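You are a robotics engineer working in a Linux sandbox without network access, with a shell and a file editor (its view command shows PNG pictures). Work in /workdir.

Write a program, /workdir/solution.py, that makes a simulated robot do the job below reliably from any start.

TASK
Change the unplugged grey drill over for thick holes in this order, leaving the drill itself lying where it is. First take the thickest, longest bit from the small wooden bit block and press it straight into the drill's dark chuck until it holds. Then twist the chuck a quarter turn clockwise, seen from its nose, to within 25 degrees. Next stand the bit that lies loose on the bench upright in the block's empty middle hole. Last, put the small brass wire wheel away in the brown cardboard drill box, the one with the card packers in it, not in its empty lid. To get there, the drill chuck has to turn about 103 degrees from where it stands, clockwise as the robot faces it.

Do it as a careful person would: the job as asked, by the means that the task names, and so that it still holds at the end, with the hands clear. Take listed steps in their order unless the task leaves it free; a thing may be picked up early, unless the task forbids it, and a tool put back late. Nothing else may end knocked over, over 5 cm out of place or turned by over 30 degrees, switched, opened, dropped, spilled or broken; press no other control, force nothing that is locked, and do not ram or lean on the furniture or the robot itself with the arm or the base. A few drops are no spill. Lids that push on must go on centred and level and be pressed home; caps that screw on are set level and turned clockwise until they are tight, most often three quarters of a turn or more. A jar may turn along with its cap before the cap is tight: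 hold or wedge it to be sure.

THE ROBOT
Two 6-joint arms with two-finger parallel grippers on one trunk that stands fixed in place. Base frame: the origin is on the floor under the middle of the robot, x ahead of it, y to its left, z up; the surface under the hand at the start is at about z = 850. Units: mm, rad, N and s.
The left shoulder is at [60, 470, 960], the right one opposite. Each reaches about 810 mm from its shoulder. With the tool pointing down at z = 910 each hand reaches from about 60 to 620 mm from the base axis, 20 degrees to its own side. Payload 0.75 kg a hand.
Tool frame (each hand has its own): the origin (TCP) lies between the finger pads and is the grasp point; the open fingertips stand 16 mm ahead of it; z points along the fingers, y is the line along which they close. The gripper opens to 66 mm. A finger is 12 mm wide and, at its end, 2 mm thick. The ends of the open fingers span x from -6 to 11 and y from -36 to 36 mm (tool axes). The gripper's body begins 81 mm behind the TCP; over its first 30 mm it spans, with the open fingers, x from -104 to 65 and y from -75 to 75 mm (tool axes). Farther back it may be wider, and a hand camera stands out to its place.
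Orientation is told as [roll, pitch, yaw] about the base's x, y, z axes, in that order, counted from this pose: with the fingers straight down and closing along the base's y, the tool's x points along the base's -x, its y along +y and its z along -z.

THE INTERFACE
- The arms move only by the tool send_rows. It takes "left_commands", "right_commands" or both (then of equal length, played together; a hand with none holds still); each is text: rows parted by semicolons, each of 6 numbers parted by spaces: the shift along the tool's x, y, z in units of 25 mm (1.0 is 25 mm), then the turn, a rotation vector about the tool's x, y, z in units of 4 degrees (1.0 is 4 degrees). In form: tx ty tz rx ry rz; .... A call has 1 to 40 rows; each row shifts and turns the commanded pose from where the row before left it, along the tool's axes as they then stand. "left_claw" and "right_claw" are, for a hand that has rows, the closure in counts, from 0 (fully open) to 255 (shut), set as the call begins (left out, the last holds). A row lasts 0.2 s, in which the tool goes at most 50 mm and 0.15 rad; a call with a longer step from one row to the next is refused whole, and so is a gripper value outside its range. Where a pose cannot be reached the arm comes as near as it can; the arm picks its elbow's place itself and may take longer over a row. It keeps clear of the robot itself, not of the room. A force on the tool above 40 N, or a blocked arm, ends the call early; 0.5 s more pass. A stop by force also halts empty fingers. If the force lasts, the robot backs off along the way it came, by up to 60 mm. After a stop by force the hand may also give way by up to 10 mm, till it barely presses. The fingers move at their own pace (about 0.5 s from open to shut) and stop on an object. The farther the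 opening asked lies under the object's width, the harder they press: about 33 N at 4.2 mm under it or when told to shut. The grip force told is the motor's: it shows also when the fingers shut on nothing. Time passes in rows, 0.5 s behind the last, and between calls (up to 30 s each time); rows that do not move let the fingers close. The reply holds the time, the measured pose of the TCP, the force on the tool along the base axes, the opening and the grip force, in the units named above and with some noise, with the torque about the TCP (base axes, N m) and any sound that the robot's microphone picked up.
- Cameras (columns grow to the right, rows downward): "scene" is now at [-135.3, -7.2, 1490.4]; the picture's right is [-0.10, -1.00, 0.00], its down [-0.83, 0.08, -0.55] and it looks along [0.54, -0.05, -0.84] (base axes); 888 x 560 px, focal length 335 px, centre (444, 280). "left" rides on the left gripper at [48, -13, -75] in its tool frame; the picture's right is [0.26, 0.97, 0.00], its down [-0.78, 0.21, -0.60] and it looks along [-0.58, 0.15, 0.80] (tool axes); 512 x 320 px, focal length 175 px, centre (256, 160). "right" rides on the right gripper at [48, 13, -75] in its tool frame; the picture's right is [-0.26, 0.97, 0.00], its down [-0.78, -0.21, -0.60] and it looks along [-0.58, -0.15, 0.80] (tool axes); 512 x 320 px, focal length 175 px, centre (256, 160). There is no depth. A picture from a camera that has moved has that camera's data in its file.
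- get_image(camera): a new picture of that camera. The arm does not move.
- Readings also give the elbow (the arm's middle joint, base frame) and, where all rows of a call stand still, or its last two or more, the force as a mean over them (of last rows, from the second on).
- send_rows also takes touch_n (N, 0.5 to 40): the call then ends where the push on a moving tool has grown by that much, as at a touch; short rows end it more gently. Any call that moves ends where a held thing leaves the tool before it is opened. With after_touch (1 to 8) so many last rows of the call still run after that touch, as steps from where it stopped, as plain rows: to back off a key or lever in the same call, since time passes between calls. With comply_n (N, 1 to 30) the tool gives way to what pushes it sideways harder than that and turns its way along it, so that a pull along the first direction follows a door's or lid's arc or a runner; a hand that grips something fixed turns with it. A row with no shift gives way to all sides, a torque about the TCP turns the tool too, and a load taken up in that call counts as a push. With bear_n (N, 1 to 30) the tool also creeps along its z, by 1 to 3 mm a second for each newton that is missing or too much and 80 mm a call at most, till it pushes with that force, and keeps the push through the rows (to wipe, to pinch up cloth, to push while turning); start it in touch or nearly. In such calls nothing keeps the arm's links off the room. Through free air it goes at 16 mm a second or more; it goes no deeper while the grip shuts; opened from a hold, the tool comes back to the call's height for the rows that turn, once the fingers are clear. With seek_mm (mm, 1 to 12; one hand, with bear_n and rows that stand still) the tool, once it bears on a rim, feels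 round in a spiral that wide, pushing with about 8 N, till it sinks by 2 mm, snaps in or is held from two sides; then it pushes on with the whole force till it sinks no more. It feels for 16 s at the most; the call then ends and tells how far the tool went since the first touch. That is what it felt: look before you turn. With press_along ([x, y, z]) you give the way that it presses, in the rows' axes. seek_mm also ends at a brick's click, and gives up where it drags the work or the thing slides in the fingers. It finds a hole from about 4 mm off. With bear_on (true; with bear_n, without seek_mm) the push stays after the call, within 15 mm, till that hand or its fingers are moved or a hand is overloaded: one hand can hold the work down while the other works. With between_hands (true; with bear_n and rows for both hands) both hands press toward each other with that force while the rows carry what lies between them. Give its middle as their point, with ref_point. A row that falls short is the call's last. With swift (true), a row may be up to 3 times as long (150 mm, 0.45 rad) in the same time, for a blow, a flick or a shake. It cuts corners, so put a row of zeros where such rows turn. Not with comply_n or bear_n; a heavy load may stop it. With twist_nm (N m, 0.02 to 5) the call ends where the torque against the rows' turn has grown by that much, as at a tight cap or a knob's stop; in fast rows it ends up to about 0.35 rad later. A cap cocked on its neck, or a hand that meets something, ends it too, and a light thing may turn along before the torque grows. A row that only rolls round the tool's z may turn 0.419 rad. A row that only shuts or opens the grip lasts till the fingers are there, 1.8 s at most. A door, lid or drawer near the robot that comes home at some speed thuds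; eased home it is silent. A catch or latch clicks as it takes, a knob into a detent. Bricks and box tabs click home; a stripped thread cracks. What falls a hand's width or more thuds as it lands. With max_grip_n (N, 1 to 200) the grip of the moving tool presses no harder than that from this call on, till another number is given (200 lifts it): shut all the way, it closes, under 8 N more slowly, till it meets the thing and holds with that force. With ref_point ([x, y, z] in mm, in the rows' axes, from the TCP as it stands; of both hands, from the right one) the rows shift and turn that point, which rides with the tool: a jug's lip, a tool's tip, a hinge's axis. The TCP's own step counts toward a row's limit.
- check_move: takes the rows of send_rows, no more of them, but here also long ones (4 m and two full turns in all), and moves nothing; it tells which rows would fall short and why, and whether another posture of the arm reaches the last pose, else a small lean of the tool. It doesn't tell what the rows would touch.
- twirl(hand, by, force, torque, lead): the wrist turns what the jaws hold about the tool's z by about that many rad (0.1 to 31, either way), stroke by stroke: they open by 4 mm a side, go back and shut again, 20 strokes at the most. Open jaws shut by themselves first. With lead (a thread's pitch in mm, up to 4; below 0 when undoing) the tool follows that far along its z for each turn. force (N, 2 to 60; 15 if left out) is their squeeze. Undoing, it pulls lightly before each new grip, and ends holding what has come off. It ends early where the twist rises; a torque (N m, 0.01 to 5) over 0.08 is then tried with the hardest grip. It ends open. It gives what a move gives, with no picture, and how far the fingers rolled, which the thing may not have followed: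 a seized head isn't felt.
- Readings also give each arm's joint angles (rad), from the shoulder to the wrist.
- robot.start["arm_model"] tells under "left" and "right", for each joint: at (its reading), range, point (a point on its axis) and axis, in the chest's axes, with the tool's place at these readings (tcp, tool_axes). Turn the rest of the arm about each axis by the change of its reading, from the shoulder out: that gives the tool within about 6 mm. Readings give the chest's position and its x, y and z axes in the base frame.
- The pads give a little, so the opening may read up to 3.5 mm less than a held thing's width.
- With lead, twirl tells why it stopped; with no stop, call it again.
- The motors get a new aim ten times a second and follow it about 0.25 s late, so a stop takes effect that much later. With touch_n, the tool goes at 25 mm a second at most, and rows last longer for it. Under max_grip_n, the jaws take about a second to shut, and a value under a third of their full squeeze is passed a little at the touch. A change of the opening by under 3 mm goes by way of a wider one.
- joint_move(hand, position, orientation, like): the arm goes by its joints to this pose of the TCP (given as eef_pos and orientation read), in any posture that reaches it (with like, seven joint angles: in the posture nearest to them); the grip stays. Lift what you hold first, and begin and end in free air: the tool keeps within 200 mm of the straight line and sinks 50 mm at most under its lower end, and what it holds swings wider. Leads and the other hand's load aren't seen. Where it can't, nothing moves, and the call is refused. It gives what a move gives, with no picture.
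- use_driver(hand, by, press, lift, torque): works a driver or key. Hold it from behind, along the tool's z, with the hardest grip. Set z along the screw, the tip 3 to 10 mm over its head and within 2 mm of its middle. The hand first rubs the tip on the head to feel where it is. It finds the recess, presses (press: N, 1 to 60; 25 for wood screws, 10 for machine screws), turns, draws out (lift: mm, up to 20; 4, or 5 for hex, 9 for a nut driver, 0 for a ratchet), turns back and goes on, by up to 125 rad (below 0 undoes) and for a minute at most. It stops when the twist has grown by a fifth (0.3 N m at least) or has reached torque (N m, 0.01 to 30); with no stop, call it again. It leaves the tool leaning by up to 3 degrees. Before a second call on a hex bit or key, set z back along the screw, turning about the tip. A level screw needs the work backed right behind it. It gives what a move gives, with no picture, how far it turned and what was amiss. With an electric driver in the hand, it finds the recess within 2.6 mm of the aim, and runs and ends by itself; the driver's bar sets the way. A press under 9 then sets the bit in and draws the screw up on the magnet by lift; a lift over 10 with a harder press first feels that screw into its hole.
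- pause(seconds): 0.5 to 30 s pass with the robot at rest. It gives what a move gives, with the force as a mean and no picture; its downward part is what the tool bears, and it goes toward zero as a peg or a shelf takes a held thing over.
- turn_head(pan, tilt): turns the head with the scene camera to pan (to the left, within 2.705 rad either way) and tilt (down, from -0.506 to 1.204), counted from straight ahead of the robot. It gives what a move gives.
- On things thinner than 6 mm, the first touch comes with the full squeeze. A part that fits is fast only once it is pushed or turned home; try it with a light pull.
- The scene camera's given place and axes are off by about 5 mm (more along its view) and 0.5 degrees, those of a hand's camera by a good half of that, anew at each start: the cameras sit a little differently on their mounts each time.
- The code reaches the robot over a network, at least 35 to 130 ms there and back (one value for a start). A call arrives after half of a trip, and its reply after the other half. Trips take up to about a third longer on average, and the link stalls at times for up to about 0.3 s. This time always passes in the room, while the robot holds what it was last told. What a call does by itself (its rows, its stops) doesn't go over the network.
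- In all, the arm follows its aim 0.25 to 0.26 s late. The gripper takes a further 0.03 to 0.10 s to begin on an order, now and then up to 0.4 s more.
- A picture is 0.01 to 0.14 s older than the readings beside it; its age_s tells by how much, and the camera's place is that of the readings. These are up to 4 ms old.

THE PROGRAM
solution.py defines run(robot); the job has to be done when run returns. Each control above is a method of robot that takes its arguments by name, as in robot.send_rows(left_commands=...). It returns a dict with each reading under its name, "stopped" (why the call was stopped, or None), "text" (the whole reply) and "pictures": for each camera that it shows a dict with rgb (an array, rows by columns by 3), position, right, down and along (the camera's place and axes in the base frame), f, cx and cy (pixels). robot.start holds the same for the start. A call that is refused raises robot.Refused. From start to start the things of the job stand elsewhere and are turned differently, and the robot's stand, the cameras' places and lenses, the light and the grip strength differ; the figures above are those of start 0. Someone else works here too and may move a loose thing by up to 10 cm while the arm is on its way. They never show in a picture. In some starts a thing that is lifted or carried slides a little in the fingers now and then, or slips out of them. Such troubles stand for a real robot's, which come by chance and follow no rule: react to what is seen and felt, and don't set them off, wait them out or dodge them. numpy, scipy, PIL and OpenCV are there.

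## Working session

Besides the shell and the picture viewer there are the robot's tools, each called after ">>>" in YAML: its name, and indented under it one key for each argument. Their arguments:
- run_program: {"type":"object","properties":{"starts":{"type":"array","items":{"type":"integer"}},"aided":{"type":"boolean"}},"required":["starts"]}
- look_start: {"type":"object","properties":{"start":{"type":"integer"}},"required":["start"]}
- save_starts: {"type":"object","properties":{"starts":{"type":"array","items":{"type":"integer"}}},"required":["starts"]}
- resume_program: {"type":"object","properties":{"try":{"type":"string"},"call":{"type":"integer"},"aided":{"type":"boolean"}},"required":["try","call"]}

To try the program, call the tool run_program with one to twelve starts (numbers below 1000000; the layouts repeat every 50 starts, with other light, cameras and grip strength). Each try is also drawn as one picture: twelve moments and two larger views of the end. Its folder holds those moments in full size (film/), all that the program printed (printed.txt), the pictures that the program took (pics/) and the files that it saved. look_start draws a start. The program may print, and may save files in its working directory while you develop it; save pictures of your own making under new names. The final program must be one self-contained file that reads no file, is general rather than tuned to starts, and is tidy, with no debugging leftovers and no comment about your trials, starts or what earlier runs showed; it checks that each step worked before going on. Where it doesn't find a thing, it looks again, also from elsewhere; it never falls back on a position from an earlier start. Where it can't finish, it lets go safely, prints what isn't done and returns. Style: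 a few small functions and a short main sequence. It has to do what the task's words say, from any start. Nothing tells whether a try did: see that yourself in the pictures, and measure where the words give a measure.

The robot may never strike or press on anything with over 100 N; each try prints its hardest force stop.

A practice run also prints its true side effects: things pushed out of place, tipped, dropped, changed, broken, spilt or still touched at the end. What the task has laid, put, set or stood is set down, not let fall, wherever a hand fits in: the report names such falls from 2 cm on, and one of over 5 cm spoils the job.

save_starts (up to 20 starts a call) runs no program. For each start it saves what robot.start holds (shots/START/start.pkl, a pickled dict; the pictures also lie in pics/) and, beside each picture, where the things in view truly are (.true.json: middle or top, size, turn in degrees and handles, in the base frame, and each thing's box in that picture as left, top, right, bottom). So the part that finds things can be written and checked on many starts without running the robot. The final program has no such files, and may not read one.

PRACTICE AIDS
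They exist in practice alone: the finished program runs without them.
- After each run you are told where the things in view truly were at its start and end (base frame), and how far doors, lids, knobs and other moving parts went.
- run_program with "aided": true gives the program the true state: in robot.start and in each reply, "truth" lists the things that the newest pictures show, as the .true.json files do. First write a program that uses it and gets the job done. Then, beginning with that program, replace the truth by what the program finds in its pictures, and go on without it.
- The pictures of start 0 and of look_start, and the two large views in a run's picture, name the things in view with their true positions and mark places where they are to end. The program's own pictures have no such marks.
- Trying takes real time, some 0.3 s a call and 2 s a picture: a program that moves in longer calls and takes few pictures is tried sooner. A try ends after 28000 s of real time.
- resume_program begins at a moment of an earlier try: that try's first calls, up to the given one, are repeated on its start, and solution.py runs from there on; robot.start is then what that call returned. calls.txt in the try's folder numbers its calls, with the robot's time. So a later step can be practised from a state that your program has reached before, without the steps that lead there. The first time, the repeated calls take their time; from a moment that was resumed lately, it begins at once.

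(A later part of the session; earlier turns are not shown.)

```bash
cd /workdir; ls; wc -l src/*; cat src/00_head.py src/10_arm.py
```

```text
__pycache__
exp
lib
pics
runs
shots
solution.py
src
start0
tools
view
  109 src/00_head.py
  185 src/10_arm.py
  181 src/20_view.py
  219 src/30_parts.py
  159 src/40_room.py
  276 src/50_job.py
   37 src/90_main.py
 1166 total
"""Change the drill over: thick bit into the chuck, twist the chuck, loose bit
into the block, wire wheel into the box.

The arms' readings are off by degrees, so the program first calibrates both arms
and all cameras against the grain of the bench. Everything is then measured by
fitting outlines of the known parts to the calibrated pictures.
"""
from copy import copy
from functools import cached_property
from itertools import product

import cv2
import numpy as np
from numpy.linalg import inv
from scipy import ndimage
from scipy.optimize import least_squares
from scipy.spatial import cKDTree
from scipy.spatial.transform import Rotation

X, Y, Z = np.eye(3)
DEG = np.pi / 180
BENCH = 850.0
AREA_CORNER, AREA_SIZE = np.array([120.0, -640.0]), (720, 1280)


class Trouble(Exception):
    """A step did not go as planned."""


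# ---------------------------------------------------------------- geometry

def norm(v):
    return np.linalg.norm(v, axis=-1)


def unit(v):
    return np.asarray(v) / norm(v)[..., None]


def turn(axis, angle=1.0):
    vectors = np.multiply.outer(angle, axis)
    return Rotation.from_rotvec(vectors.reshape(-1, 3)).as_matrix().reshape(vectors.shape + (3,))


def rotvec(matrix):
    return Rotation.from_matrix(matrix[..., :3, :3]).as_rotvec()


def heading(azimuth, elevation=0.0):
    return turn(Z, azimuth) @ turn(Y, -elevation) @ X


def pose(axes, origin):
    result = np.zeros(np.shape(axes)[:-2] + (4, 4))
    result[..., :3, :3], result[..., :3, 3], result[..., 3, 3] = axes, origin, 1
    return result


def apply(frame, points):
    return np.asarray(points) @ frame[:3, :3].T + frame[:3, 3]


def shifted(frame, shift):
    return pose(frame[:3, :3], frame[:3, 3] + shift)


def ahead(frame, distance, spin=0.0):
    """The frame moved along its own z and spun about it."""
    return frame @ pose(turn(Z, spin), distance * Z)


def about(point, rotation):
    return pose(rotation, point - rotation @ point)


def axes_from(z, x):
    """Right-handed axes with this z and with x as near to the given one as can be."""
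    y = unit(np.cross(z, x))
    return np.column_stack([np.cross(y, unit(z)), y, unit(z)])


def straight(start, end, step=20.0):
    """Poses along the straight way from start (left out) to end."""
    shift, spin = end[:3, 3] - start[:3, 3], rotvec(end @ inv(start))
    count = int(max(norm(shift), 200 * norm(spin)) / step) + 1
    share = np.arange(1, count + 1) / count
    return pose(turn(spin, share) @ start[:3, :3], start[:3, 3] + np.outer(share, shift))


def span(start, end, step):
    return np.linspace(start, end, int(np.max(np.abs(np.subtract(end, start))) / step) + 2)


def taper(near, far, step=15.0):
    """Points all through a tapered block, each end given as (z, x from, x to, y from, y to)."""
    return np.array([(x, y, z) for z, x0, x1, y0, y1 in span(near, far, step)
                     for x in span(x0, x1, step) for y in span(y0, y1, step)])


def brick(xs, ys, zs, step=15.0):
    return taper((zs[0], *xs, *ys), (zs[1], *xs, *ys), step)


def lathe(*profile):
    """Points on a convex round piece, given by (z, radius) pairs."""
    levels = np.concatenate([span(a, b, 6) for a, b in zip(profile, profile[1:])])
    ring = heading(np.arange(24) * 15 * DEG)
    return np.concatenate([z * Z + radius * ring for z, radius in levels])


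# -------------------------------------------------------------------- arms

APPROACH = 50


class Arm:
    """One arm. Poses are true ones; joint angles are those that the motors read."""

    FINGERS_DOWN = np.diag([-1.0, 1.0, -1.0])
    STIFFNESS = np.array([130, 90, 330, 60, 60, 20]) * 1000.0
    FINGER = [taper((15.5, -2.5, 8, 0, 2.5), (-30, -15, 20.5, 3, 23), 5),
              taper((-30, -15, 20.5, 3, 23), (-80, -28, 34, 6, 30), 12)]
    BODY = [brick((-32, 32), (-75, 75), (-125, -80)), brick((-112, -40), (-22, 22), (-155, -81)),
            brick((38, 65), (-28, 28), (-112, -80)), lathe((-125, 35), (-230, 38))[::5]]

    def __init__(self, robot, name):
        self.robot, self.name = robot, name
        model = robot.start["arm_model"][name]
        chest = np.round(robot.start["chest position"])
        joints = np.array(model["point"])[[1, 3, 5]] + chest
        tool = pose(proper(np.transpose(model["tool_axes"])), model["tcp"] + chest)
        self.shoulder = joints[0]
        self.links = norm(np.diff([*joints, tool[:3, 3]], axis=0))
        self.mount = inv(tool) @ camera_pose(robot.start["pictures"][name])
        self.errors = np.zeros(18)  # of the base (6), the joints' zeros (6), the camera (6)
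        self.q = self.read_joints(tool)
        self.aim, self.command = self.q, tool
        real = [0, 1, 3, 4, 5, 6]
        self.limits = np.array(model["range"])[real]
        self.limits[1:3] += (self.q - np.array(model["at"])[real])[1:3, None]
        self.limits[2, 0], self.limits[4] = 0.3, (0.3, 1.95)
        self.width, self.angles, self.sounds = robot.start[name + "_width"], model["at"], ""
        self.held = self.hold = None  # the part in the fingers, and its pose in the tool frame

    def read_chain(self, q):
        """Elbow, wrist and tool pose as the readings have them."""
        upper = turn(Z, q[..., 0]) @ turn(Y, q[..., 1])
        fore = upper @ turn(Y, q[..., 2])
        hand = fore @ turn(Z, q[..., 3]) @ turn(Y, q[..., 4]) @ turn(Z, q[..., 5])
        elbow = self.shoulder + self.links[0] * upper[..., 2]
        wrist = elbow + self.links[1] * fore[..., 2]
        return elbow, wrist, pose(hand, wrist + self.links[2] * hand[..., 2])

    def read_joints(self, tool):
        upper, fore, hand = self.links
        w = tool[..., :3, 3] - hand * tool[..., :3, 2] - self.shoulder
        waist = np.arctan2(w[..., 1], w[..., 0])
        elbow = np.arccos(np.clip((norm(w) ** 2 - upper ** 2 - fore ** 2) / (2 * upper * fore), -1, 1))
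        lean = (np.arctan2(norm(w[..., :2]), w[..., 2])
                - np.arctan2(fore * np.sin(elbow), upper + fore * np.cos(elbow)))
        m = turn(Y, -lean - elbow) @ turn(Z, -waist) @ tool[..., :3, :3]
        return np.stack([waist, lean, elbow, np.arctan2(m[..., 1, 2], m[..., 0, 2]),
                         np.arccos(np.clip(m[..., 2, 2], -1, 1)),
                         np.arctan2(m[..., 2, 1], -m[..., 2, 0])], axis=-1)

    def base(self):
        return shifted(about(self.shoulder, turn(self.errors[3:6])), self.errors[:3])

    def tool(self, q=None):
        return self.base() @ self.read_chain((self.q if q is None else q) + self.errors[6:12])[2]

    def joints(self, tool):
        return self.read_joints(inv(self.base()) @ tool) - self.errors[6:12]

    def eye(self):
        """The camera's pose in the tool frame."""
        return self.mount @ pose(turn(self.errors[15:18]), self.errors[12:15])

    def hand(self, width):
        """The hand's convex pieces in the tool frame, fingers first."""
        return [(piece + width / 2 * Y) * (1, side, 1) for piece in self.FINGER for side in (1, -1)] + self.BODY

    def load(self):
        return [apply(self.hold, self.held.points[::3])] if self.held else []

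    def pieces(self, q, width):
        """The convex pieces of hand and forearm in the room."""
        elbow, wrist = apply(self.base(), self.read_chain(q + self.errors[6:12])[:2])
        forearm = apply(pose(axes_from(elbow - wrist, Y), wrist), lathe((0, 40), (self.links[1], 40))[::5])
        return [apply(self.tool(q), piece) for piece in self.hand(width)] + [forearm]

    def slack(self, q):
        """How far the joints are from the ends of their useful range."""
        return np.minimum(q - self.limits[:, 0], self.limits[:, 1] - q).min(axis=-1)

    def levers(self, q, point=np.zeros(3)):
        """How a point of the tool moves with each joint, a row to a joint."""
        tools = self.tool(q[..., None, :] + 1e-5 * np.eye(7, 6))
        places = tools[..., :3, :3] @ point + tools[..., :3, 3]
        return (places[..., :6, :] - places[..., 6:, :]) / 1e-5

    def lag(self, q, way):
        """How far the aim must lead joints that move this way (-1 to 1), for friction and weight."""
        reach = norm((self.read_chain(q)[1] - self.shoulder)[..., :2])
        lead = way * np.array([2.6, 0, 6, 3.3, 3.6, 3]) + self.levers(q)[..., 2] * [0, 0.004, 0.011, 0.03, 0.026, 0]
        lead[..., 1] += (way[..., 1] - 1) * (4 + 0.033 * reach)
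        return lead / 1000

    def note(self, reply):
        axes = Rotation.from_euler("xyz", reply[self.name + "_orientation"]).as_matrix()
        self.q = self.read_joints(pose(axes @ self.FINGERS_DOWN, reply[self.name + "_eef_pos"]))
        self.width, self.angles = reply[self.name + "_width"], reply[self.name + "_joint angles"]
        self.sounds += reply.get("heard", "")
        return reply

    def send(self, aims, **options):
        """Plays joint aims, one to a row. Rows count in 0.1 mm and mrad; the rest is carried over."""
        for first in range(0, len(aims), 40):
            rows = []
            for self.aim in np.array(aims[first:first + 40]):
                step = inv(self.command) @ self.read_chain(self.aim)[2]
                shift, spin = step[:3, 3].round(1), rotvec(step).round(3)
                self.command = self.command @ pose(turn(spin), shift)
                rows.append(" ".join(f"{v:.6f}" for v in [*shift / 25, *spin / (4 * DEG)]))
            reply = self.note(self.robot.send_rows(**{self.name + "_commands": ";".join(rows)}, **options))
            if reply["stopped"]:
                self.aim, self.command = self.q, self.read_chain(self.q)[2]
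                raise Trouble(f"the {self.name} arm was stopped ({reply['stopped']})")

    def nudge(self, aim):
        """Sets a nearby joint aim outright, which is steadier than a row."""
        tool = self.read_chain(aim)[2]
        angles = Rotation.from_matrix(tool[:3, :3] @ self.FINGERS_DOWN).as_euler("xyz")
        try:
            self.note(self.robot.joint_move(hand=self.name, position=list(tool[:3, 3]),
                                            orientation=list(angles), like=list(self.angles)))
            self.aim, self.command = aim, tool
        except self.robot.Refused:
            self.send([aim])

    def gap(self, goal, point):
        return apply(goal, point) - apply(self.tool(), point)

    def aim_at(self, goal, point):
        """The joint aim that brings a point of the tool to where a nearby goal pose has it."""
        gap, levers = self.gap(goal, point), self.levers(self.q, point)
        change = self.joints(goal) - self.q
        change -= np.clip(change, -0.008, 0.008)
        change += (gap - change @ levers) @ np.linalg.pinv(levers)
        way = np.clip(change / (np.abs(change).max() + 1e-9) * 4 * min(norm(gap), 1), -1, 1)
        return self.q + change + self.lag(self.q, way)

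    def settle(self, goal, point=np.zeros(3), within=0.7, tries=8):
        for _ in range(tries):
            if norm(self.gap(goal, point)) > within:
                self.nudge(self.aim_at(goal, point))

    def press(self, goal, point, force):
        """Steers for the goal while that point of the tool pushes with this force."""
        self.send([self.aim_at(goal, point) + self.levers(self.q, point) @ force / self.STIFFNESS])

    def relax(self):
        self.nudge(self.q + self.lag(self.q, np.zeros(6)))

    def follow(self, path):
        """Follows joint angles, leading each joint by its friction."""
        steps = np.diff([self.q, *path], axis=0)
        if np.abs(steps).max() > 1:
            raise Trouble(f"the {self.name} arm cannot go that way")
        aims = path + self.lag(path, np.clip(steps / 0.001, -1, 1))
        self.send([*aims, aims[-1]])

    def path(self, stops):
        """Joint angles from the present ones through these stops, a row's length apart."""
        fine = np.concatenate([np.linspace(a, b, 60) for a, b in zip([self.q, *stops], stops)])
        steps = inv(self.tool(fine[:-1])) @ self.tool(fine[1:])
        rows = np.cumsum([0, *np.maximum(norm(steps[:, :3, 3]) / 26, norm(rotvec(steps)) / 0.09)])
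        marks = np.linspace(0, rows[-1], int(rows[-1]) + 2)[1:]
        return np.column_stack([np.interp(marks, rows, joint) for joint in fine.T])

    def move(self, goal, step=8.0):
        self.follow(self.joints(straight(self.tool(), goal, step)))

    def grip(self, opening):
        self.send([self.aim] * 3, **{self.name + "_claw": round(255 * (1 - opening / 66))})
        return self.width

    def let_go(self, opening):
        """Opens the fingers and backs the hand away."""
        self.relax()
        self.grip(opening)
        self.held = None
        self.move(ahead(self.tool(), -APPROACH))
```

```bash
cd /workdir; cat src/20_view.py src/30_parts.py
```

```text
# ----------------------------------------------------------------- cameras

def proper(axes):
    return Rotation.from_matrix(axes).as_matrix()


def camera_pose(picture):
    axes = np.column_stack([picture["right"], picture["down"], picture["along"]])
    return pose(proper(axes), picture["position"])


def blur(image, sigma):
    return cv2.GaussianBlur(image, None, sigma)


def sample(image, pixels, method=cv2.INTER_LINEAR):
    """The image at these pixels, which come in rows and columns; zero outside of it."""
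    return cv2.remap(image, np.float32(pixels), None, method)


class View:
    """A picture with the pose of its camera."""

    def __init__(self, picture, arm=None):
        self.rgb, self.arm, self.f = np.asarray(picture["rgb"]), arm, picture["f"]
        self.lens = np.array([[self.f, 0, picture["cx"] - 0.5], [0, self.f, picture["cy"] - 0.5], Z])
        self.pose = self.told = camera_pose(picture)
        self.q = arm.read_joints(self.told @ inv(arm.mount)) if arm else None
        self.matches, self.hands = None, {}

    @property
    def place(self):
        return self.pose[:3, 3]

    def project(self, points):
        seen = (np.asarray(points) - self.place) @ self.pose[:3, :3] @ self.lens.T
        return np.where(seen[..., 2:] > 5, seen[..., :2] / np.maximum(seen[..., 2:], 5), -1e3)

    def hit(self, pixels, height=BENCH):
        """Where the rays through these pixels reach the given height."""
        rays = np.insert(np.asarray(pixels, float), 2, 1, axis=-1) @ (self.pose[:3, :3] @ inv(self.lens)).T
        return self.place + rays * (height - self.place[2]) / rays[..., 2:]

    def from_above(self, image, height=BENCH):
        """The image laid onto a level plane, one pixel to a millimetre: columns are x, rows y."""
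        plane = np.column_stack([X, Y, np.append(AREA_CORNER, height) - self.place])
        warp = self.lens @ self.pose[:3, :3].T @ plane
        flat = cv2.warpPerspective(image, warp, AREA_SIZE, flags=cv2.INTER_LINEAR | cv2.WARP_INVERSE_MAP)
        rows, columns = np.ogrid[:AREA_SIZE[1], :AREA_SIZE[0]]
        flat[warp[2, 0] * columns + warp[2, 1] * rows + warp[2, 2] <= 0] = 0
        return flat

    def riding(self, arm):
        """This view as seen from that arm's tool frame."""
        view = copy(self)
        view.free, view.pose = self.free, inv(arm.tool(self.hands[arm][0])) @ self.pose
        return view

    def cover(self, pieces):
        """The pixels that these convex pieces take up."""
        mask = np.zeros(self.rgb.shape[:2], np.uint8)
        for piece in pieces:
            ahead = piece[(piece - self.place) @ self.pose[:3, 2] > 5]
            if len(ahead):
                cv2.fillConvexPoly(mask, cv2.convexHull(np.int32(self.project(ahead).round())), 1)
        return mask

    @cached_property
    def free(self):
        """One where the robot does not hide the room, else zero."""
        hidden = self.cover(piece for arm, state in self.hands.items()
                            for piece in arm.pieces(*state)[:4 if arm is self.arm else None])
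        return np.float32(cv2.erode(1 - hidden, np.ones((7, 7)), borderValue=0))

    @cached_property
    def shades(self):
        """Lightness and two colour differences, scaled so that edges count alike in all three."""
        red, green, blue = cv2.split(np.sqrt(np.float32(self.rgb) + 4))
        return cv2.merge([green, 4 * (red - green), 3 * (green - blue)])

    @cached_property
    def tints(self):
        """How olive, light, steely and edgy each pixel is, the bench being zero."""
        red, green, blue = cv2.split(blur(np.float32(self.rgb), 0.6))
        edges = norm(np.hypot(*np.gradient(blur(self.shades, 0.6), axis=(0, 1))))
        tints = cv2.merge([25 * (green - (red + blue) / 2) / (red + 15), 2 * np.log(green + 10),
                           8 * (1.08 * green - red) / (blur(red, 8) + 15), 2 * edges / (blur(edges, 4) + 0.2)])
        return tints - np.median(tints[red > 1.4 * blue + 6], axis=0)

    def grain(self):
        """Features of the bench's surface: their places, pixels and descriptors."""
        red, blue = self.rgb[..., 0].astype(float), self.rgb[..., 2]
        brown = cv2.morphologyEx(np.uint8(red > 1.4 * blue + 6), cv2.MORPH_CLOSE, np.ones((3, 3)))
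        mask = cv2.erode(self.from_above(brown), np.ones((9, 9)))
        grey = self.from_above(cv2.cvtColor(self.rgb, cv2.COLOR_RGB2GRAY))
        keys, descriptors = cv2.SIFT_create(contrastThreshold=0.01).detectAndCompute(grey, mask)
        places = np.array([[*(key.pt + AREA_CORNER), BENCH] for key in keys]).reshape(-1, 3)
        return places, self.project(places), descriptors


class Rig:
    """Both arms and the scene camera, calibrated against each other."""

    SCENE_SPREAD = np.repeat([5, 0.01], 3)
    ARM_SPREAD = np.repeat([4, 0.01, 0.015, 0.06, 3, 0.005], 3)

    def __init__(self, robot):
        self.robot = robot
        self.left, self.right = Arm(robot, "left"), Arm(robot, "right")
        self.errors = np.zeros(42)
        self.views = []
        self.reference = self.reference_grain = None

    def scene(self):
        view = View(self.robot.get_image(camera="scene")["pictures"]["scene"])
        if self.reference is None:
            self.reference, self.reference_grain = view, view.grain()
        view.pose = self.reference.pose
        self.keep(view)
        return view

    def look(self, arm):
        view = View(self.robot.get_image(camera=arm.name)["pictures"][arm.name], arm)
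        arm.q, view.pose = view.q, arm.tool(view.q) @ arm.eye()
        self.keep(view)
        if self.match(view):
            self.calibrate()
        return view

    def keep(self, view):
        view.hands = {arm: (arm.q, arm.width) for arm in (self.left, self.right)}
        self.views.append(view)

    def match(self, view):
        """Pairs the bench's grain in a hand's picture with that in the scene picture."""
        places, pixels, descriptors = view.grain()
        known_places, known_pixels, known = self.reference_grain
        if len(places) < 20:
            return False
        pairs = np.array([(a.queryIdx, a.trainIdx) for a, b in cv2.BFMatcher().knnMatch(descriptors, known, k=2)
                          if a.distance < 0.8 * b.distance
                          and norm(places[a.queryIdx] - known_places[a.trainIdx]) < 120])
        if len(pairs) < 20:
            return False
        agree = cv2.findHomography(places[pairs[:, 0], :2], known_places[pairs[:, 1], :2], cv2.RANSAC, 1.5)[1]
        pairs = pairs[agree.ravel() > 0]
        if len(pairs) < 20:
            return False
        pairs = pairs[::len(pairs) // 150 + 1]
        view.matches = pixels[pairs[:, 0]], known_pixels[pairs[:, 1]]
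        return True

    def assume(self, errors):
        """Places all views by these errors, which count in units of their usual spread."""
        scene = errors[:6] * self.SCENE_SPREAD
        for view in self.views:
            if view.arm is None:
                view.pose = self.reference.told @ pose(turn(scene[3:]), scene[:3])
        for arm, own in (self.left, errors[6:24]), (self.right, errors[24:]):
            arm.errors = own * self.ARM_SPREAD
            views = [view for view in self.views if view.arm is arm]
            if views:
                for view, camera in zip(views, arm.tool(np.array([view.q for view in views])) @ arm.eye()):
                    view.pose = camera

    def calibrate(self):
        def misfit(errors):
            self.assume(errors)
            gaps = [errors]
            for view in self.views:
                if view.matches:
                    seen = view.hit(view.matches[0])
                    blur = np.hypot(0.4, 0.2 * norm(seen - view.place) ** 2 / (view.place[2] - BENCH) / view.f)
                    gap = (seen - self.reference.hit(view.matches[1]))[:, :2] / blur[:, None]
                    gaps.append((gap / (1 + gap ** 2) ** 0.25).ravel())
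            return np.concatenate(gaps)

        self.errors = least_squares(misfit, self.errors, method="lm", ftol=1e-4, max_nfev=1500).x
        self.assume(self.errors)


# ------------------------------------------------------------------- parts

OLIVE, LIGHT, STEELY, EDGY = range(4)
LYING, LEANING = axes_from(X, Z), turn(Y, 62 * DEG)


def clue(tint, start, end, reach):
    """Seen from above, there is more of this tint along a line than at some reach from it."""
    line = np.linspace(start, end, 6)
    return tint, line, line + reach


def ring_clue(tint, radius, other, squash=1.0, part=(0, 330)):
    ring = heading(np.linspace(*part, 12) * DEG)[:, :2] * (squash, 1)
    return tint, radius * ring, other * ring


class Part:
    """A thing to be found.

    shapes: groups of convex pieces; the edge of each group shows in a picture.
    rests: the ways it can rest, each as height, axes and clues.
    spread: how far it may be shifted and turned, in its own axes, from where the clues put it.
    """

    def __init__(self, name, shapes, rests, spread):
        self.name, self.shapes, self.rests, self.spread = name, shapes, rests, np.array(spread)
        self.points = np.concatenate([piece for shape in shapes for piece in shape])
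        self.middle = (self.points.min(axis=0) + self.points.max(axis=0)) / 2


def bit(name, radius, length):
    shank, flutes = lathe((0, 0.97 * radius), (-29, 0.97 * radius)), lathe((-29, 0.9 * radius), (3 - length, 0.9 * radius), (-length, 0.3))
    clues = [clue(STEELY, (-4, 0), (8 - length, 0), (0, side * (radius + 3))) for side in (1, -1)]
    clues += [clue(STEELY, (-6, -1), (-16, 1), (22, 0)), clue(STEELY, (6 - length, -1), (16 - length, 1), (-22, 0))]
    part = Part(name, [[shank, flutes]], [(radius, LYING, clues)], (0.3, 3, 4, 0.05, 0.003, 0))
    part.radius, part.length = radius, length
    return part


def hole(x, side):
    return brick((x - side / 2, x + side / 2), (-side / 2, side / 2), (0, 0))


THICK_BIT, LOOSE_BIT = bit("thick bit", 4, 106), bit("loose bit", 3, 94)
CHUCK = [lathe((0, 8.7), (6.5, 8.7)), lathe((6.5, 12.1), (15.5, 12.1)), lathe((15.5, 16.7), (43, 16.3))]
DRILL = Part(
    "drill",
    [[*CHUCK, lathe((43, 15), (49, 26.3), (60, 29.7), (110, 34), (200, 34))]],
    [(30, LYING, [*(clue(OLIVE, (56, 22 * side), (150, 27 * side), (0, 16 * side)) for side in (1, -1)),
                  *(clue(STEELY, (6, 2 * side), (38, 10 * side), (0, 16 * side)) for side in (1, -1)),
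                  clue(LIGHT, (52, -10), (52, 10), (-16, 0)), clue(STEELY, (195, 0), (190, 85), (45, 0))])],
    (6, 3, 6, 0.04, 0.07, 0))
NOSE = Part("chuck", [CHUCK, [lathe((0, 8.7), (0, 8.7))]], [], (1, 1, 1, 0.005, 0.005, 0))
BLOCK = Part(
    "bit block",
    [[brick((-60, 60), (-20, 20), (-30, 0), 6)], [brick((-60, 60), (-20, 20), (0, 0))], [hole(0, 7)],
     [lathe((0, 1.7), (60, 1.7)) - 42 * X]],
    [(30, np.eye(3), [*(clue(LIGHT, (-52, 14 * side), (52, 14 * side), (0, 16 * side)) for side in (1, -1)),
                      *(clue(LIGHT, (54 * side, -14), (54 * side, 14), (16 * side, 0)) for side in (1, -1)),
                      clue(OLIVE, (-52, -10), (52, -10), (0, 50))])],
    (4, 4, 0.5, 0.003, 0.003, 0.05))
WHEEL = Part(
    "wire wheel",
    [[lathe((5, 12.5), (5, 12.5))], [lathe((-2, 24), (2, 24)), lathe((0, 3), (-44, 3))]],
    [(44, np.eye(3), [ring_clue(OLIVE, 19, 32, part=(0, 165)), ring_clue(OLIVE, 19, 32, part=(180, 345)),
                      ring_clue(OLIVE, 19, 5), ring_clue(STEELY, 7, 32)]),
     (23, LEANING, [*(clue(OLIVE, (-4, 16 * side), (4, 20 * side), (0, 15 * side)) for side in (1, -1)),
                    *(clue(STEELY, (-22, 0), (-38, 0), (0, 12 * side)) for side in (1, -1)),
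                    ring_clue(OLIVE, 19, 60, squash=0.47)])],
    (3, 3, 2, 0.06, 0.06, 0))
WALLS = np.array([point for point in brick((-104, 104), (-124, 124), (-74, 0), 8)
                  if abs(point[0]) == 104 or abs(point[1]) == 124])
BOX = Part(
    "drill box",
    [[WALLS[WALLS[:, 2] == 0]], [WALLS]],
    [(74, np.eye(3), [*(clue(EDGY, (-90, 124 * side), (90, 124 * side), (0, -10 * side)) for side in (1, -1)),
                      *(clue(EDGY, (104 * side, -110), (104 * side, 110), (-10 * side, 0)) for side in (1, -1))])],
    (3, 3, 1, 0.003, 0.003, 0.03))


# ------------------------------------------------------------------ seeing

def chart(views, grid):
    """The tints at these points, from all views, the sharpest counting most."""
    total, weights = 0, 1e-6
    for view in views:
        pixels = view.project(grid)
        sharpness = view.f * (view.place - grid)[..., 2] / norm(view.place - grid) ** 2
        weight = (sample(view.free, pixels) * np.clip(sharpness, 0, 0.5) ** 2)[..., None]
        total, weights = total + weight * sample(view.tints, pixels), weights + weight
    return np.float32(total / weights)


def candidates(part, views, count=4):
    """The poses on the bench that best meet the part's clues."""
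    found, pad = [], 125
    for height, axes, clues in part.rests:
        grid = np.stack(np.meshgrid(np.arange(-50, 990, 2), np.arange(-820, 820, 2), BENCH + height), axis=-1)[:, :, 0]
        tints, grid = chart(views, grid).transpose(2, 0, 1).copy(), grid[pad:-pad, pad:-pad]
        windows = np.lib.stride_tricks.sliding_window_view(tints, grid.shape[:2], axis=(1, 2))
        for yaw in np.arange(0, 360, 4) * DEG:
            score = 1
            for tint, *lines in clues:
                more, less = np.int32(np.round(np.array(lines) @ turn(Z, yaw)[:2, :2].T / 2)) + pad
                contrast = sum(np.tanh(windows[tint, a[1], a[0]] - windows[tint, b[1], b[0]]) for a, b in zip(more, less))
                score = score * np.maximum(contrast / len(more), 0)
            best = np.unravel_index(score.argmax(), score.shape)
            found.append((score[best] ** (1 / len(clues)), pose(turn(Z, yaw) @ axes, grid[best])))
    kept = []
    for score, place in sorted(found, key=lambda entry: -entry[0]):
        if all(norm((place - other)[:3, 3]) > 25 or norm(rotvec(place @ inv(other))) > 2.5 for _, other in kept):
            kept.append((score, place))
    return kept[:count]


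def outline(part, place, view):
    """Points of the part that make its edges in this view, and the edges' normals in the picture."""
    points, normals = [np.zeros((0, 3))], [np.zeros((0, 2))]
    for shape in part.shapes:
        rims = [rim(piece, place, view) for piece in shape]
        for own, (rim_points, rim_normals, _) in enumerate(rims):
            pixels, shown = view.project(apply(place, rim_points)), np.ones(len(rim_points), bool)
            for other, (_, _, sides) in enumerate(rims):
                shown &= other == own or (pixels @ sides[:, :2].T + sides[:, 2]).max(axis=1) > 0.3
            points.append(rim_points[shown])
            normals.append(rim_normals[shown])
    return np.concatenate(points), np.concatenate(normals)


def rim(piece, place, view):
    """Points round a convex piece as the view has it, their normals, and the lines of its sides."""
    pixels = view.project(apply(place, piece))
    near = np.abs(pixels - view.lens[:2, 2]).max(axis=1) < 900
    if near.sum() < 4:
        return np.zeros((0, 3)), np.zeros((0, 2)), Z[None]
    corners = cv2.convexHull(np.float32(pixels[near]), returnPoints=False).ravel()
    corners = piece[near][[*corners, corners[0]]]
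    pixels = view.project(apply(place, corners))
    lengths = norm(np.diff(pixels, axis=0)) + 1e-9
    normals = np.diff(pixels, axis=0)[:, ::-1] * (1, -1) / lengths[:, None]
    along = np.interp(np.arange(0.7, lengths.sum(), 2.5), [0, *lengths.cumsum()], np.arange(len(corners)))
    side = along.astype(int)
    points = corners[side] + (along - side)[:, None] * np.diff(corners, axis=0)[side]
    return points, normals[side], np.column_stack([normals, -(normals * pixels[1:]).sum(axis=1)])


def varied(place, change):
    return place @ pose(turn(change[..., 3:]), change[..., :3])


ACROSS = np.arange(-20, 20.1, 0.25)


def profiles(part, place, view):
    """The picture's edge strength across each outline point, and how these points shift with the pose."""
    points, normals = outline(part, place, view)
    pixels = np.array([view.project(apply(other, points)) for other in varied(place, 1e-4 * np.eye(7, 6))])
    shifts = ((pixels[:6] - pixels[6]) * normals).sum(axis=-1).T / 1e-4
    lines = pixels[6][:, None] + ACROSS[:, None] * normals[:, None]
    if not len(lines):
        return np.zeros((0, len(ACROSS))), shifts
    sideways = normals[:, None, ::-1] * (1, -1)
    shades = sum(sample(view.shades, lines + step * sideways, cv2.INTER_CUBIC) for step in (-1.5, -0.5, 0.5, 1.5))
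    free = sample(view.free, lines)
    slopes = ndimage.gaussian_filter1d(shades, 1.5, axis=1, order=1) * free[..., None]
    edges, reddening = norm(slopes), slopes[..., 1]
    outside = np.roll(ndimage.uniform_filter1d(edges, 12, axis=1), -11, axis=1)
    strength = (1.4 * edges + 0.6 * reddening) / (ndimage.gaussian_filter1d(edges, 6, axis=1) + 2 * outside + 0.6)
    shown = free[:, len(ACROSS) // 2] > 0.5
    return np.where(free > 0.5, strength - 0.35, 0)[shown], shifts[shown]


def climb(score, best, scatter):
    """The peak of a rugged score near best: by drawing ever closer tries, then along each axis."""
    chance = np.random.default_rng(0)
    for _ in range(8):
        tries = chance.multivariate_normal(best, scatter, 300)
        steps = tries[np.argsort(-score(tries))[:25]] - best
        best, scatter = best + steps.mean(axis=0), 0.8 * steps.T @ steps / len(steps) + 0.2 * scatter
    for axis in np.eye(len(best)):
        tries = best + np.outer(np.linspace(-1.3, 1.3, 81) ** 3, axis)
        best = tries[score(tries).argmax()]
    return best


def fit(part, guess, views, spread=None):
    """The pose near the guess at which the part's outlines lie best on the edges in the views."""
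    def score(tries):
        columns = np.clip((tries - change) * spread @ shifts.T * 4 + len(ACROSS) / 2, 0, len(ACROSS) - 1)
        return strength[np.arange(len(strength)), columns.astype(int)].sum(axis=1) - 0.5 * norm(tries) ** 2

    spread, change = part.spread if spread is None else np.array(spread), np.zeros(6)
    for softness, scatter in (8, 1), (3, 0.1), (1, 0.01):
        strength, shifts = map(np.concatenate, zip(*(profiles(part, varied(guess, change * spread), view) for view in views)))
        strength = ndimage.gaussian_filter1d(strength, softness, axis=1)
        change = climb(score, change, scatter * np.eye(6))
    return varied(guess, change * spread)


def clearness(part, place, views):
    """How well the outlines lie on edges: near zero by chance, near one for a true pose."""
    strength = np.concatenate([profiles(part, place, view)[0][:, len(ACROSS) // 2] for view in views])
    return strength.sum() / (len(strength) + 5)


def flutedness(part, place, views):
    """How much the looks change along the stretch of a bit that should be its plain shank."""
    total = 0
    for view in views:
        across = unit(np.cross(place[:3, 2], place[:3, 3] - view.place))
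        strip = apply(place, span(-4 * Z, -26 * Z, 0.5)) + span(-across, across, 0.3)[:, None] * part.radius
        pixels = view.project(strip)
        if sample(view.free, pixels).min() > 0.5:
            change = ndimage.gaussian_filter1d(sample(view.shades, pixels), 4, axis=1, order=1)
            total += norm(change).mean() * norm(pixels[0, 0] - pixels[0, -1])
    return total
```

```bash
cd /workdir; cat src/40_room.py
```

```text
# -------------------------------------------------------------------- room

class Room(Rig):
    """What is known of the things on the bench, and how the hands get about among them."""

    PARK = (250, 450, 0, 0, 0)
    SURVEY = [(330, 400, 0, 20, 0), (460, 380, -60, 0, 20), (480, 230, -170, 20, 0), (390, 80, -150, 15, 0),
              (290, 200, -110, -15, -15), (280, 50, -30, -10, 0), (330, 250, 30, 0, -20)]
    SIGHT = axes_from(Z - 0.15 * X, X)  # where a hand's camera sees past its fingers
    CLEAR = 0.2  # the clearness from which a thing counts as seen

    def __init__(self, robot):
        super().__init__(robot)
        self.places = {}
        self.cord = np.zeros((0, 3))
        self.front = self.twisted = 0

    def other(self, arm):
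        return self.left if arm is self.right else self.right

    def high_pose(self, arm, x, y, yaw, pitch, roll):
        """A pose well above the bench, mirrored for the right arm."""
        side = 1 if arm is self.left else -1
        axes = Rotation.from_euler("xyz", [side * roll, pitch, side * yaw], degrees=True).as_matrix()
        return pose(axes @ Arm.FINGERS_DOWN, (x, side * y, BENCH + 225))

    def obstacles(self, arm, but=None):
        other = self.other(arm)
        things = [apply(place, part.points) for part, place in self.places.items() if part is not but]
        load = [apply(other.tool(), piece) for piece in other.load()]
        return cKDTree(np.concatenate([self.cord, *things, *load, *other.pieces(other.q, other.width)]))

    def clearances(self, pieces, tools, obstacles):
        """How far each piece of a hand is from the obstacles and the bench, at each of these poses."""
        result = []
        for piece in pieces:
            points = piece @ tools[:, :3, :3].transpose(0, 2, 1) + tools[:, None, :3, 3]
            bench = np.maximum(points[..., 2] - BENCH, self.front - points[..., 0])
            result.append(np.minimum(obstacles.query(points, distance_upper_bound=50)[0], bench).min(axis=1))
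        return np.array(result)

    def choose(self, options, opening=None, but=None):
        """Of options (cost, arm, poses, ...) the one that is cheapest, with reach and clearance counted in."""
        obstacles = {arm: self.obstacles(arm, but) for arm in (self.left, self.right)}
        ranked = []
        for cost, arm, tools, *rest in options:
            q = arm.joints(np.array(tools))
            slack = arm.slack(q).min()
            if slack > 0.02 and np.abs(np.diff(q, axis=0)).max(initial=0) < 1:
                strain = 3 * max(1 - slack / 0.3, 0) ** 2 + 0.1 * norm(q[0] - arm.q)
                ranked.append((cost + strain, arm, np.array(tools), *rest))
        least, best = 150, None
        for cost, arm, tools, *rest in sorted(ranked, key=lambda option: option[0]):
            if cost < least:
                pieces = arm.hand(opening or arm.width) + arm.load()
                cost += 10 * np.exp(-self.clearances(pieces, tools, obstacles[arm]).min(axis=1) / 6).sum()
            if cost < least:
                least, best = cost, (arm, tools, *rest)
        if best is None:
            raise Trouble("no pose is both within reach and clear")
        return best

    def travel(self, arm, goal):
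        """Goes to the goal by the joints, the shoulder raised on the way as far as is needed."""
        obstacles, pieces, end = self.obstacles(arm), arm.hand(arm.width) + arm.load(), arm.joints(goal)
        least, best, up = np.inf, None, -np.eye(6)[1]
        for first, last in sorted(product((0, 0.12, 0.25, 0.45), repeat=2), key=sum):
            path, cost = arm.path([arm.q + first * up, end + last * up, end]), first + last
            if cost < least:
                cost += 5 * np.exp(-self.clearances(pieces, arm.tool(path), obstacles).min(axis=0)[:-1] / 10).sum()
            if cost < least:
                least, best = cost, path
        arm.follow(best)

    def park(self, arm):
        self.travel(arm, self.high_pose(arm, *self.PARK))

    def survey(self):
        """Looks over the whole bench with all three cameras."""
        for arm in self.left, self.right:
            self.park(arm)
            arm.relax()
        self.robot.turn_head(pan=0, tilt=0.9)
        views = [self.scene()]
        for arm in self.left, self.right:
            for stop in self.SURVEY:
                arm.follow(arm.path([arm.joints(self.high_pose(arm, *stop))]))
                views.append(self.look(arm))
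            self.park(arm)
        grain = np.concatenate([view.hit(view.matches[0]) for view in self.views if view.matches])
        self.front = np.percentile(grain[:, 0], 0.3) - 20
        return views

    def map_cord(self):
        """Finds the cells of space that look like cord from every side."""
        grid = np.float32(np.mgrid[200:800:5, -600:400:5, BENCH + 5:BENCH + 200:5].transpose(1, 2, 3, 0))
        thin = empty = 0
        for view in self.views:
            likeness = cv2.dilate(np.minimum(blur(view.tints[..., OLIVE], 0.7), view.tints[..., STEELY] + 0.3), None)
            narrow = likeness - cv2.morphologyEx(likeness, cv2.MORPH_OPEN, np.ones((17, 17)))
            pixels = view.project(grid.reshape(len(grid), -1, 3))
            empty = empty + sample(view.free * np.clip(2.5 * (1 - likeness), 0, 1), pixels)
            thin = thin + sample(view.free * (narrow > 0.7), pixels)
        cord = ((thin > 2.5) & (empty < 0.95)).reshape(grid.shape[:3])
        strands = ndimage.label(ndimage.binary_dilation(cord), np.ones((3, 3, 3)))[0]
        self.cord = grid[cord & (np.bincount(strands[cord], minlength=strands.max() + 1) > 60)[strands]]

    def inspect(self, arm, point, distance, count=2, taken=(), elevations=(50, 65, 80)):
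        """Looks at a point from several sides, other than those already taken."""
        views, taken = [], list(taken)
        for _ in range(count):
            options = []
            for azimuth, elevation, spin in product(range(0, 360, 30), elevations, range(10, 360, 45)):
                side = heading(azimuth * DEG, elevation * DEG)
                axes = axes_from(-side, heading(spin * DEG)) @ self.SIGHT.T
                alike = sum(np.exp(-3 * norm(side - other) ** 2) for other in taken)
                options.append((2 * alike, arm, [pose(axes, point + distance * side - axes @ arm.mount[:3, 3])]))
            self.travel(arm, self.choose(options)[1][0])
            views.append(self.look(arm))
            taken.append(unit(views[-1].place - point))
        return views

    def search(self, part, views):
        """Looks for the part all over the bench in these views, and notes where it most likely is."""
        self.places.pop(part, None)
        others = [apply(place, other.middle) for other, place in self.places.items() if other is not BOX]
        most = 0.4 * self.CLEAR
        for score, guess in candidates(part, views):
            if score > most and all(norm(apply(guess, part.middle) - middle) > 25 for middle in others):
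                place = fit(part, guess, views)
                score *= clearness(part, place, views)
                if score > most:
                    most, self.places[part] = score, place

    def confirm(self, part, views, spread=None):
        """Refines the part's place, and tells whether the views, the last of them too, show it there."""
        place = fit(part, self.places[part], views, spread)
        seen = min(clearness(part, place, views), 1.5 * clearness(part, place, views[-1:])) > self.CLEAR
        if seen:
            self.places[part] = place
        return seen

    def locate(self, part, arm, distance=190, count=2):
        """Finds the part anew from close by: where it was last seen, else anywhere on the bench."""
        for attempt in range(4):
            views = []
            if part in self.places:
                views = self.inspect(arm, apply(self.places[part], part.middle / 2), distance, count)
                if self.confirm(part, views):
                    return views
            self.search(part, self.survey() if attempt == 2 else [*views[-1:], self.overview()])
        raise Trouble(f"the {part.name} is nowhere to be seen")

    def overview(self):
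        for arm in self.left, self.right:
            self.park(arm)
        return self.scene()
```

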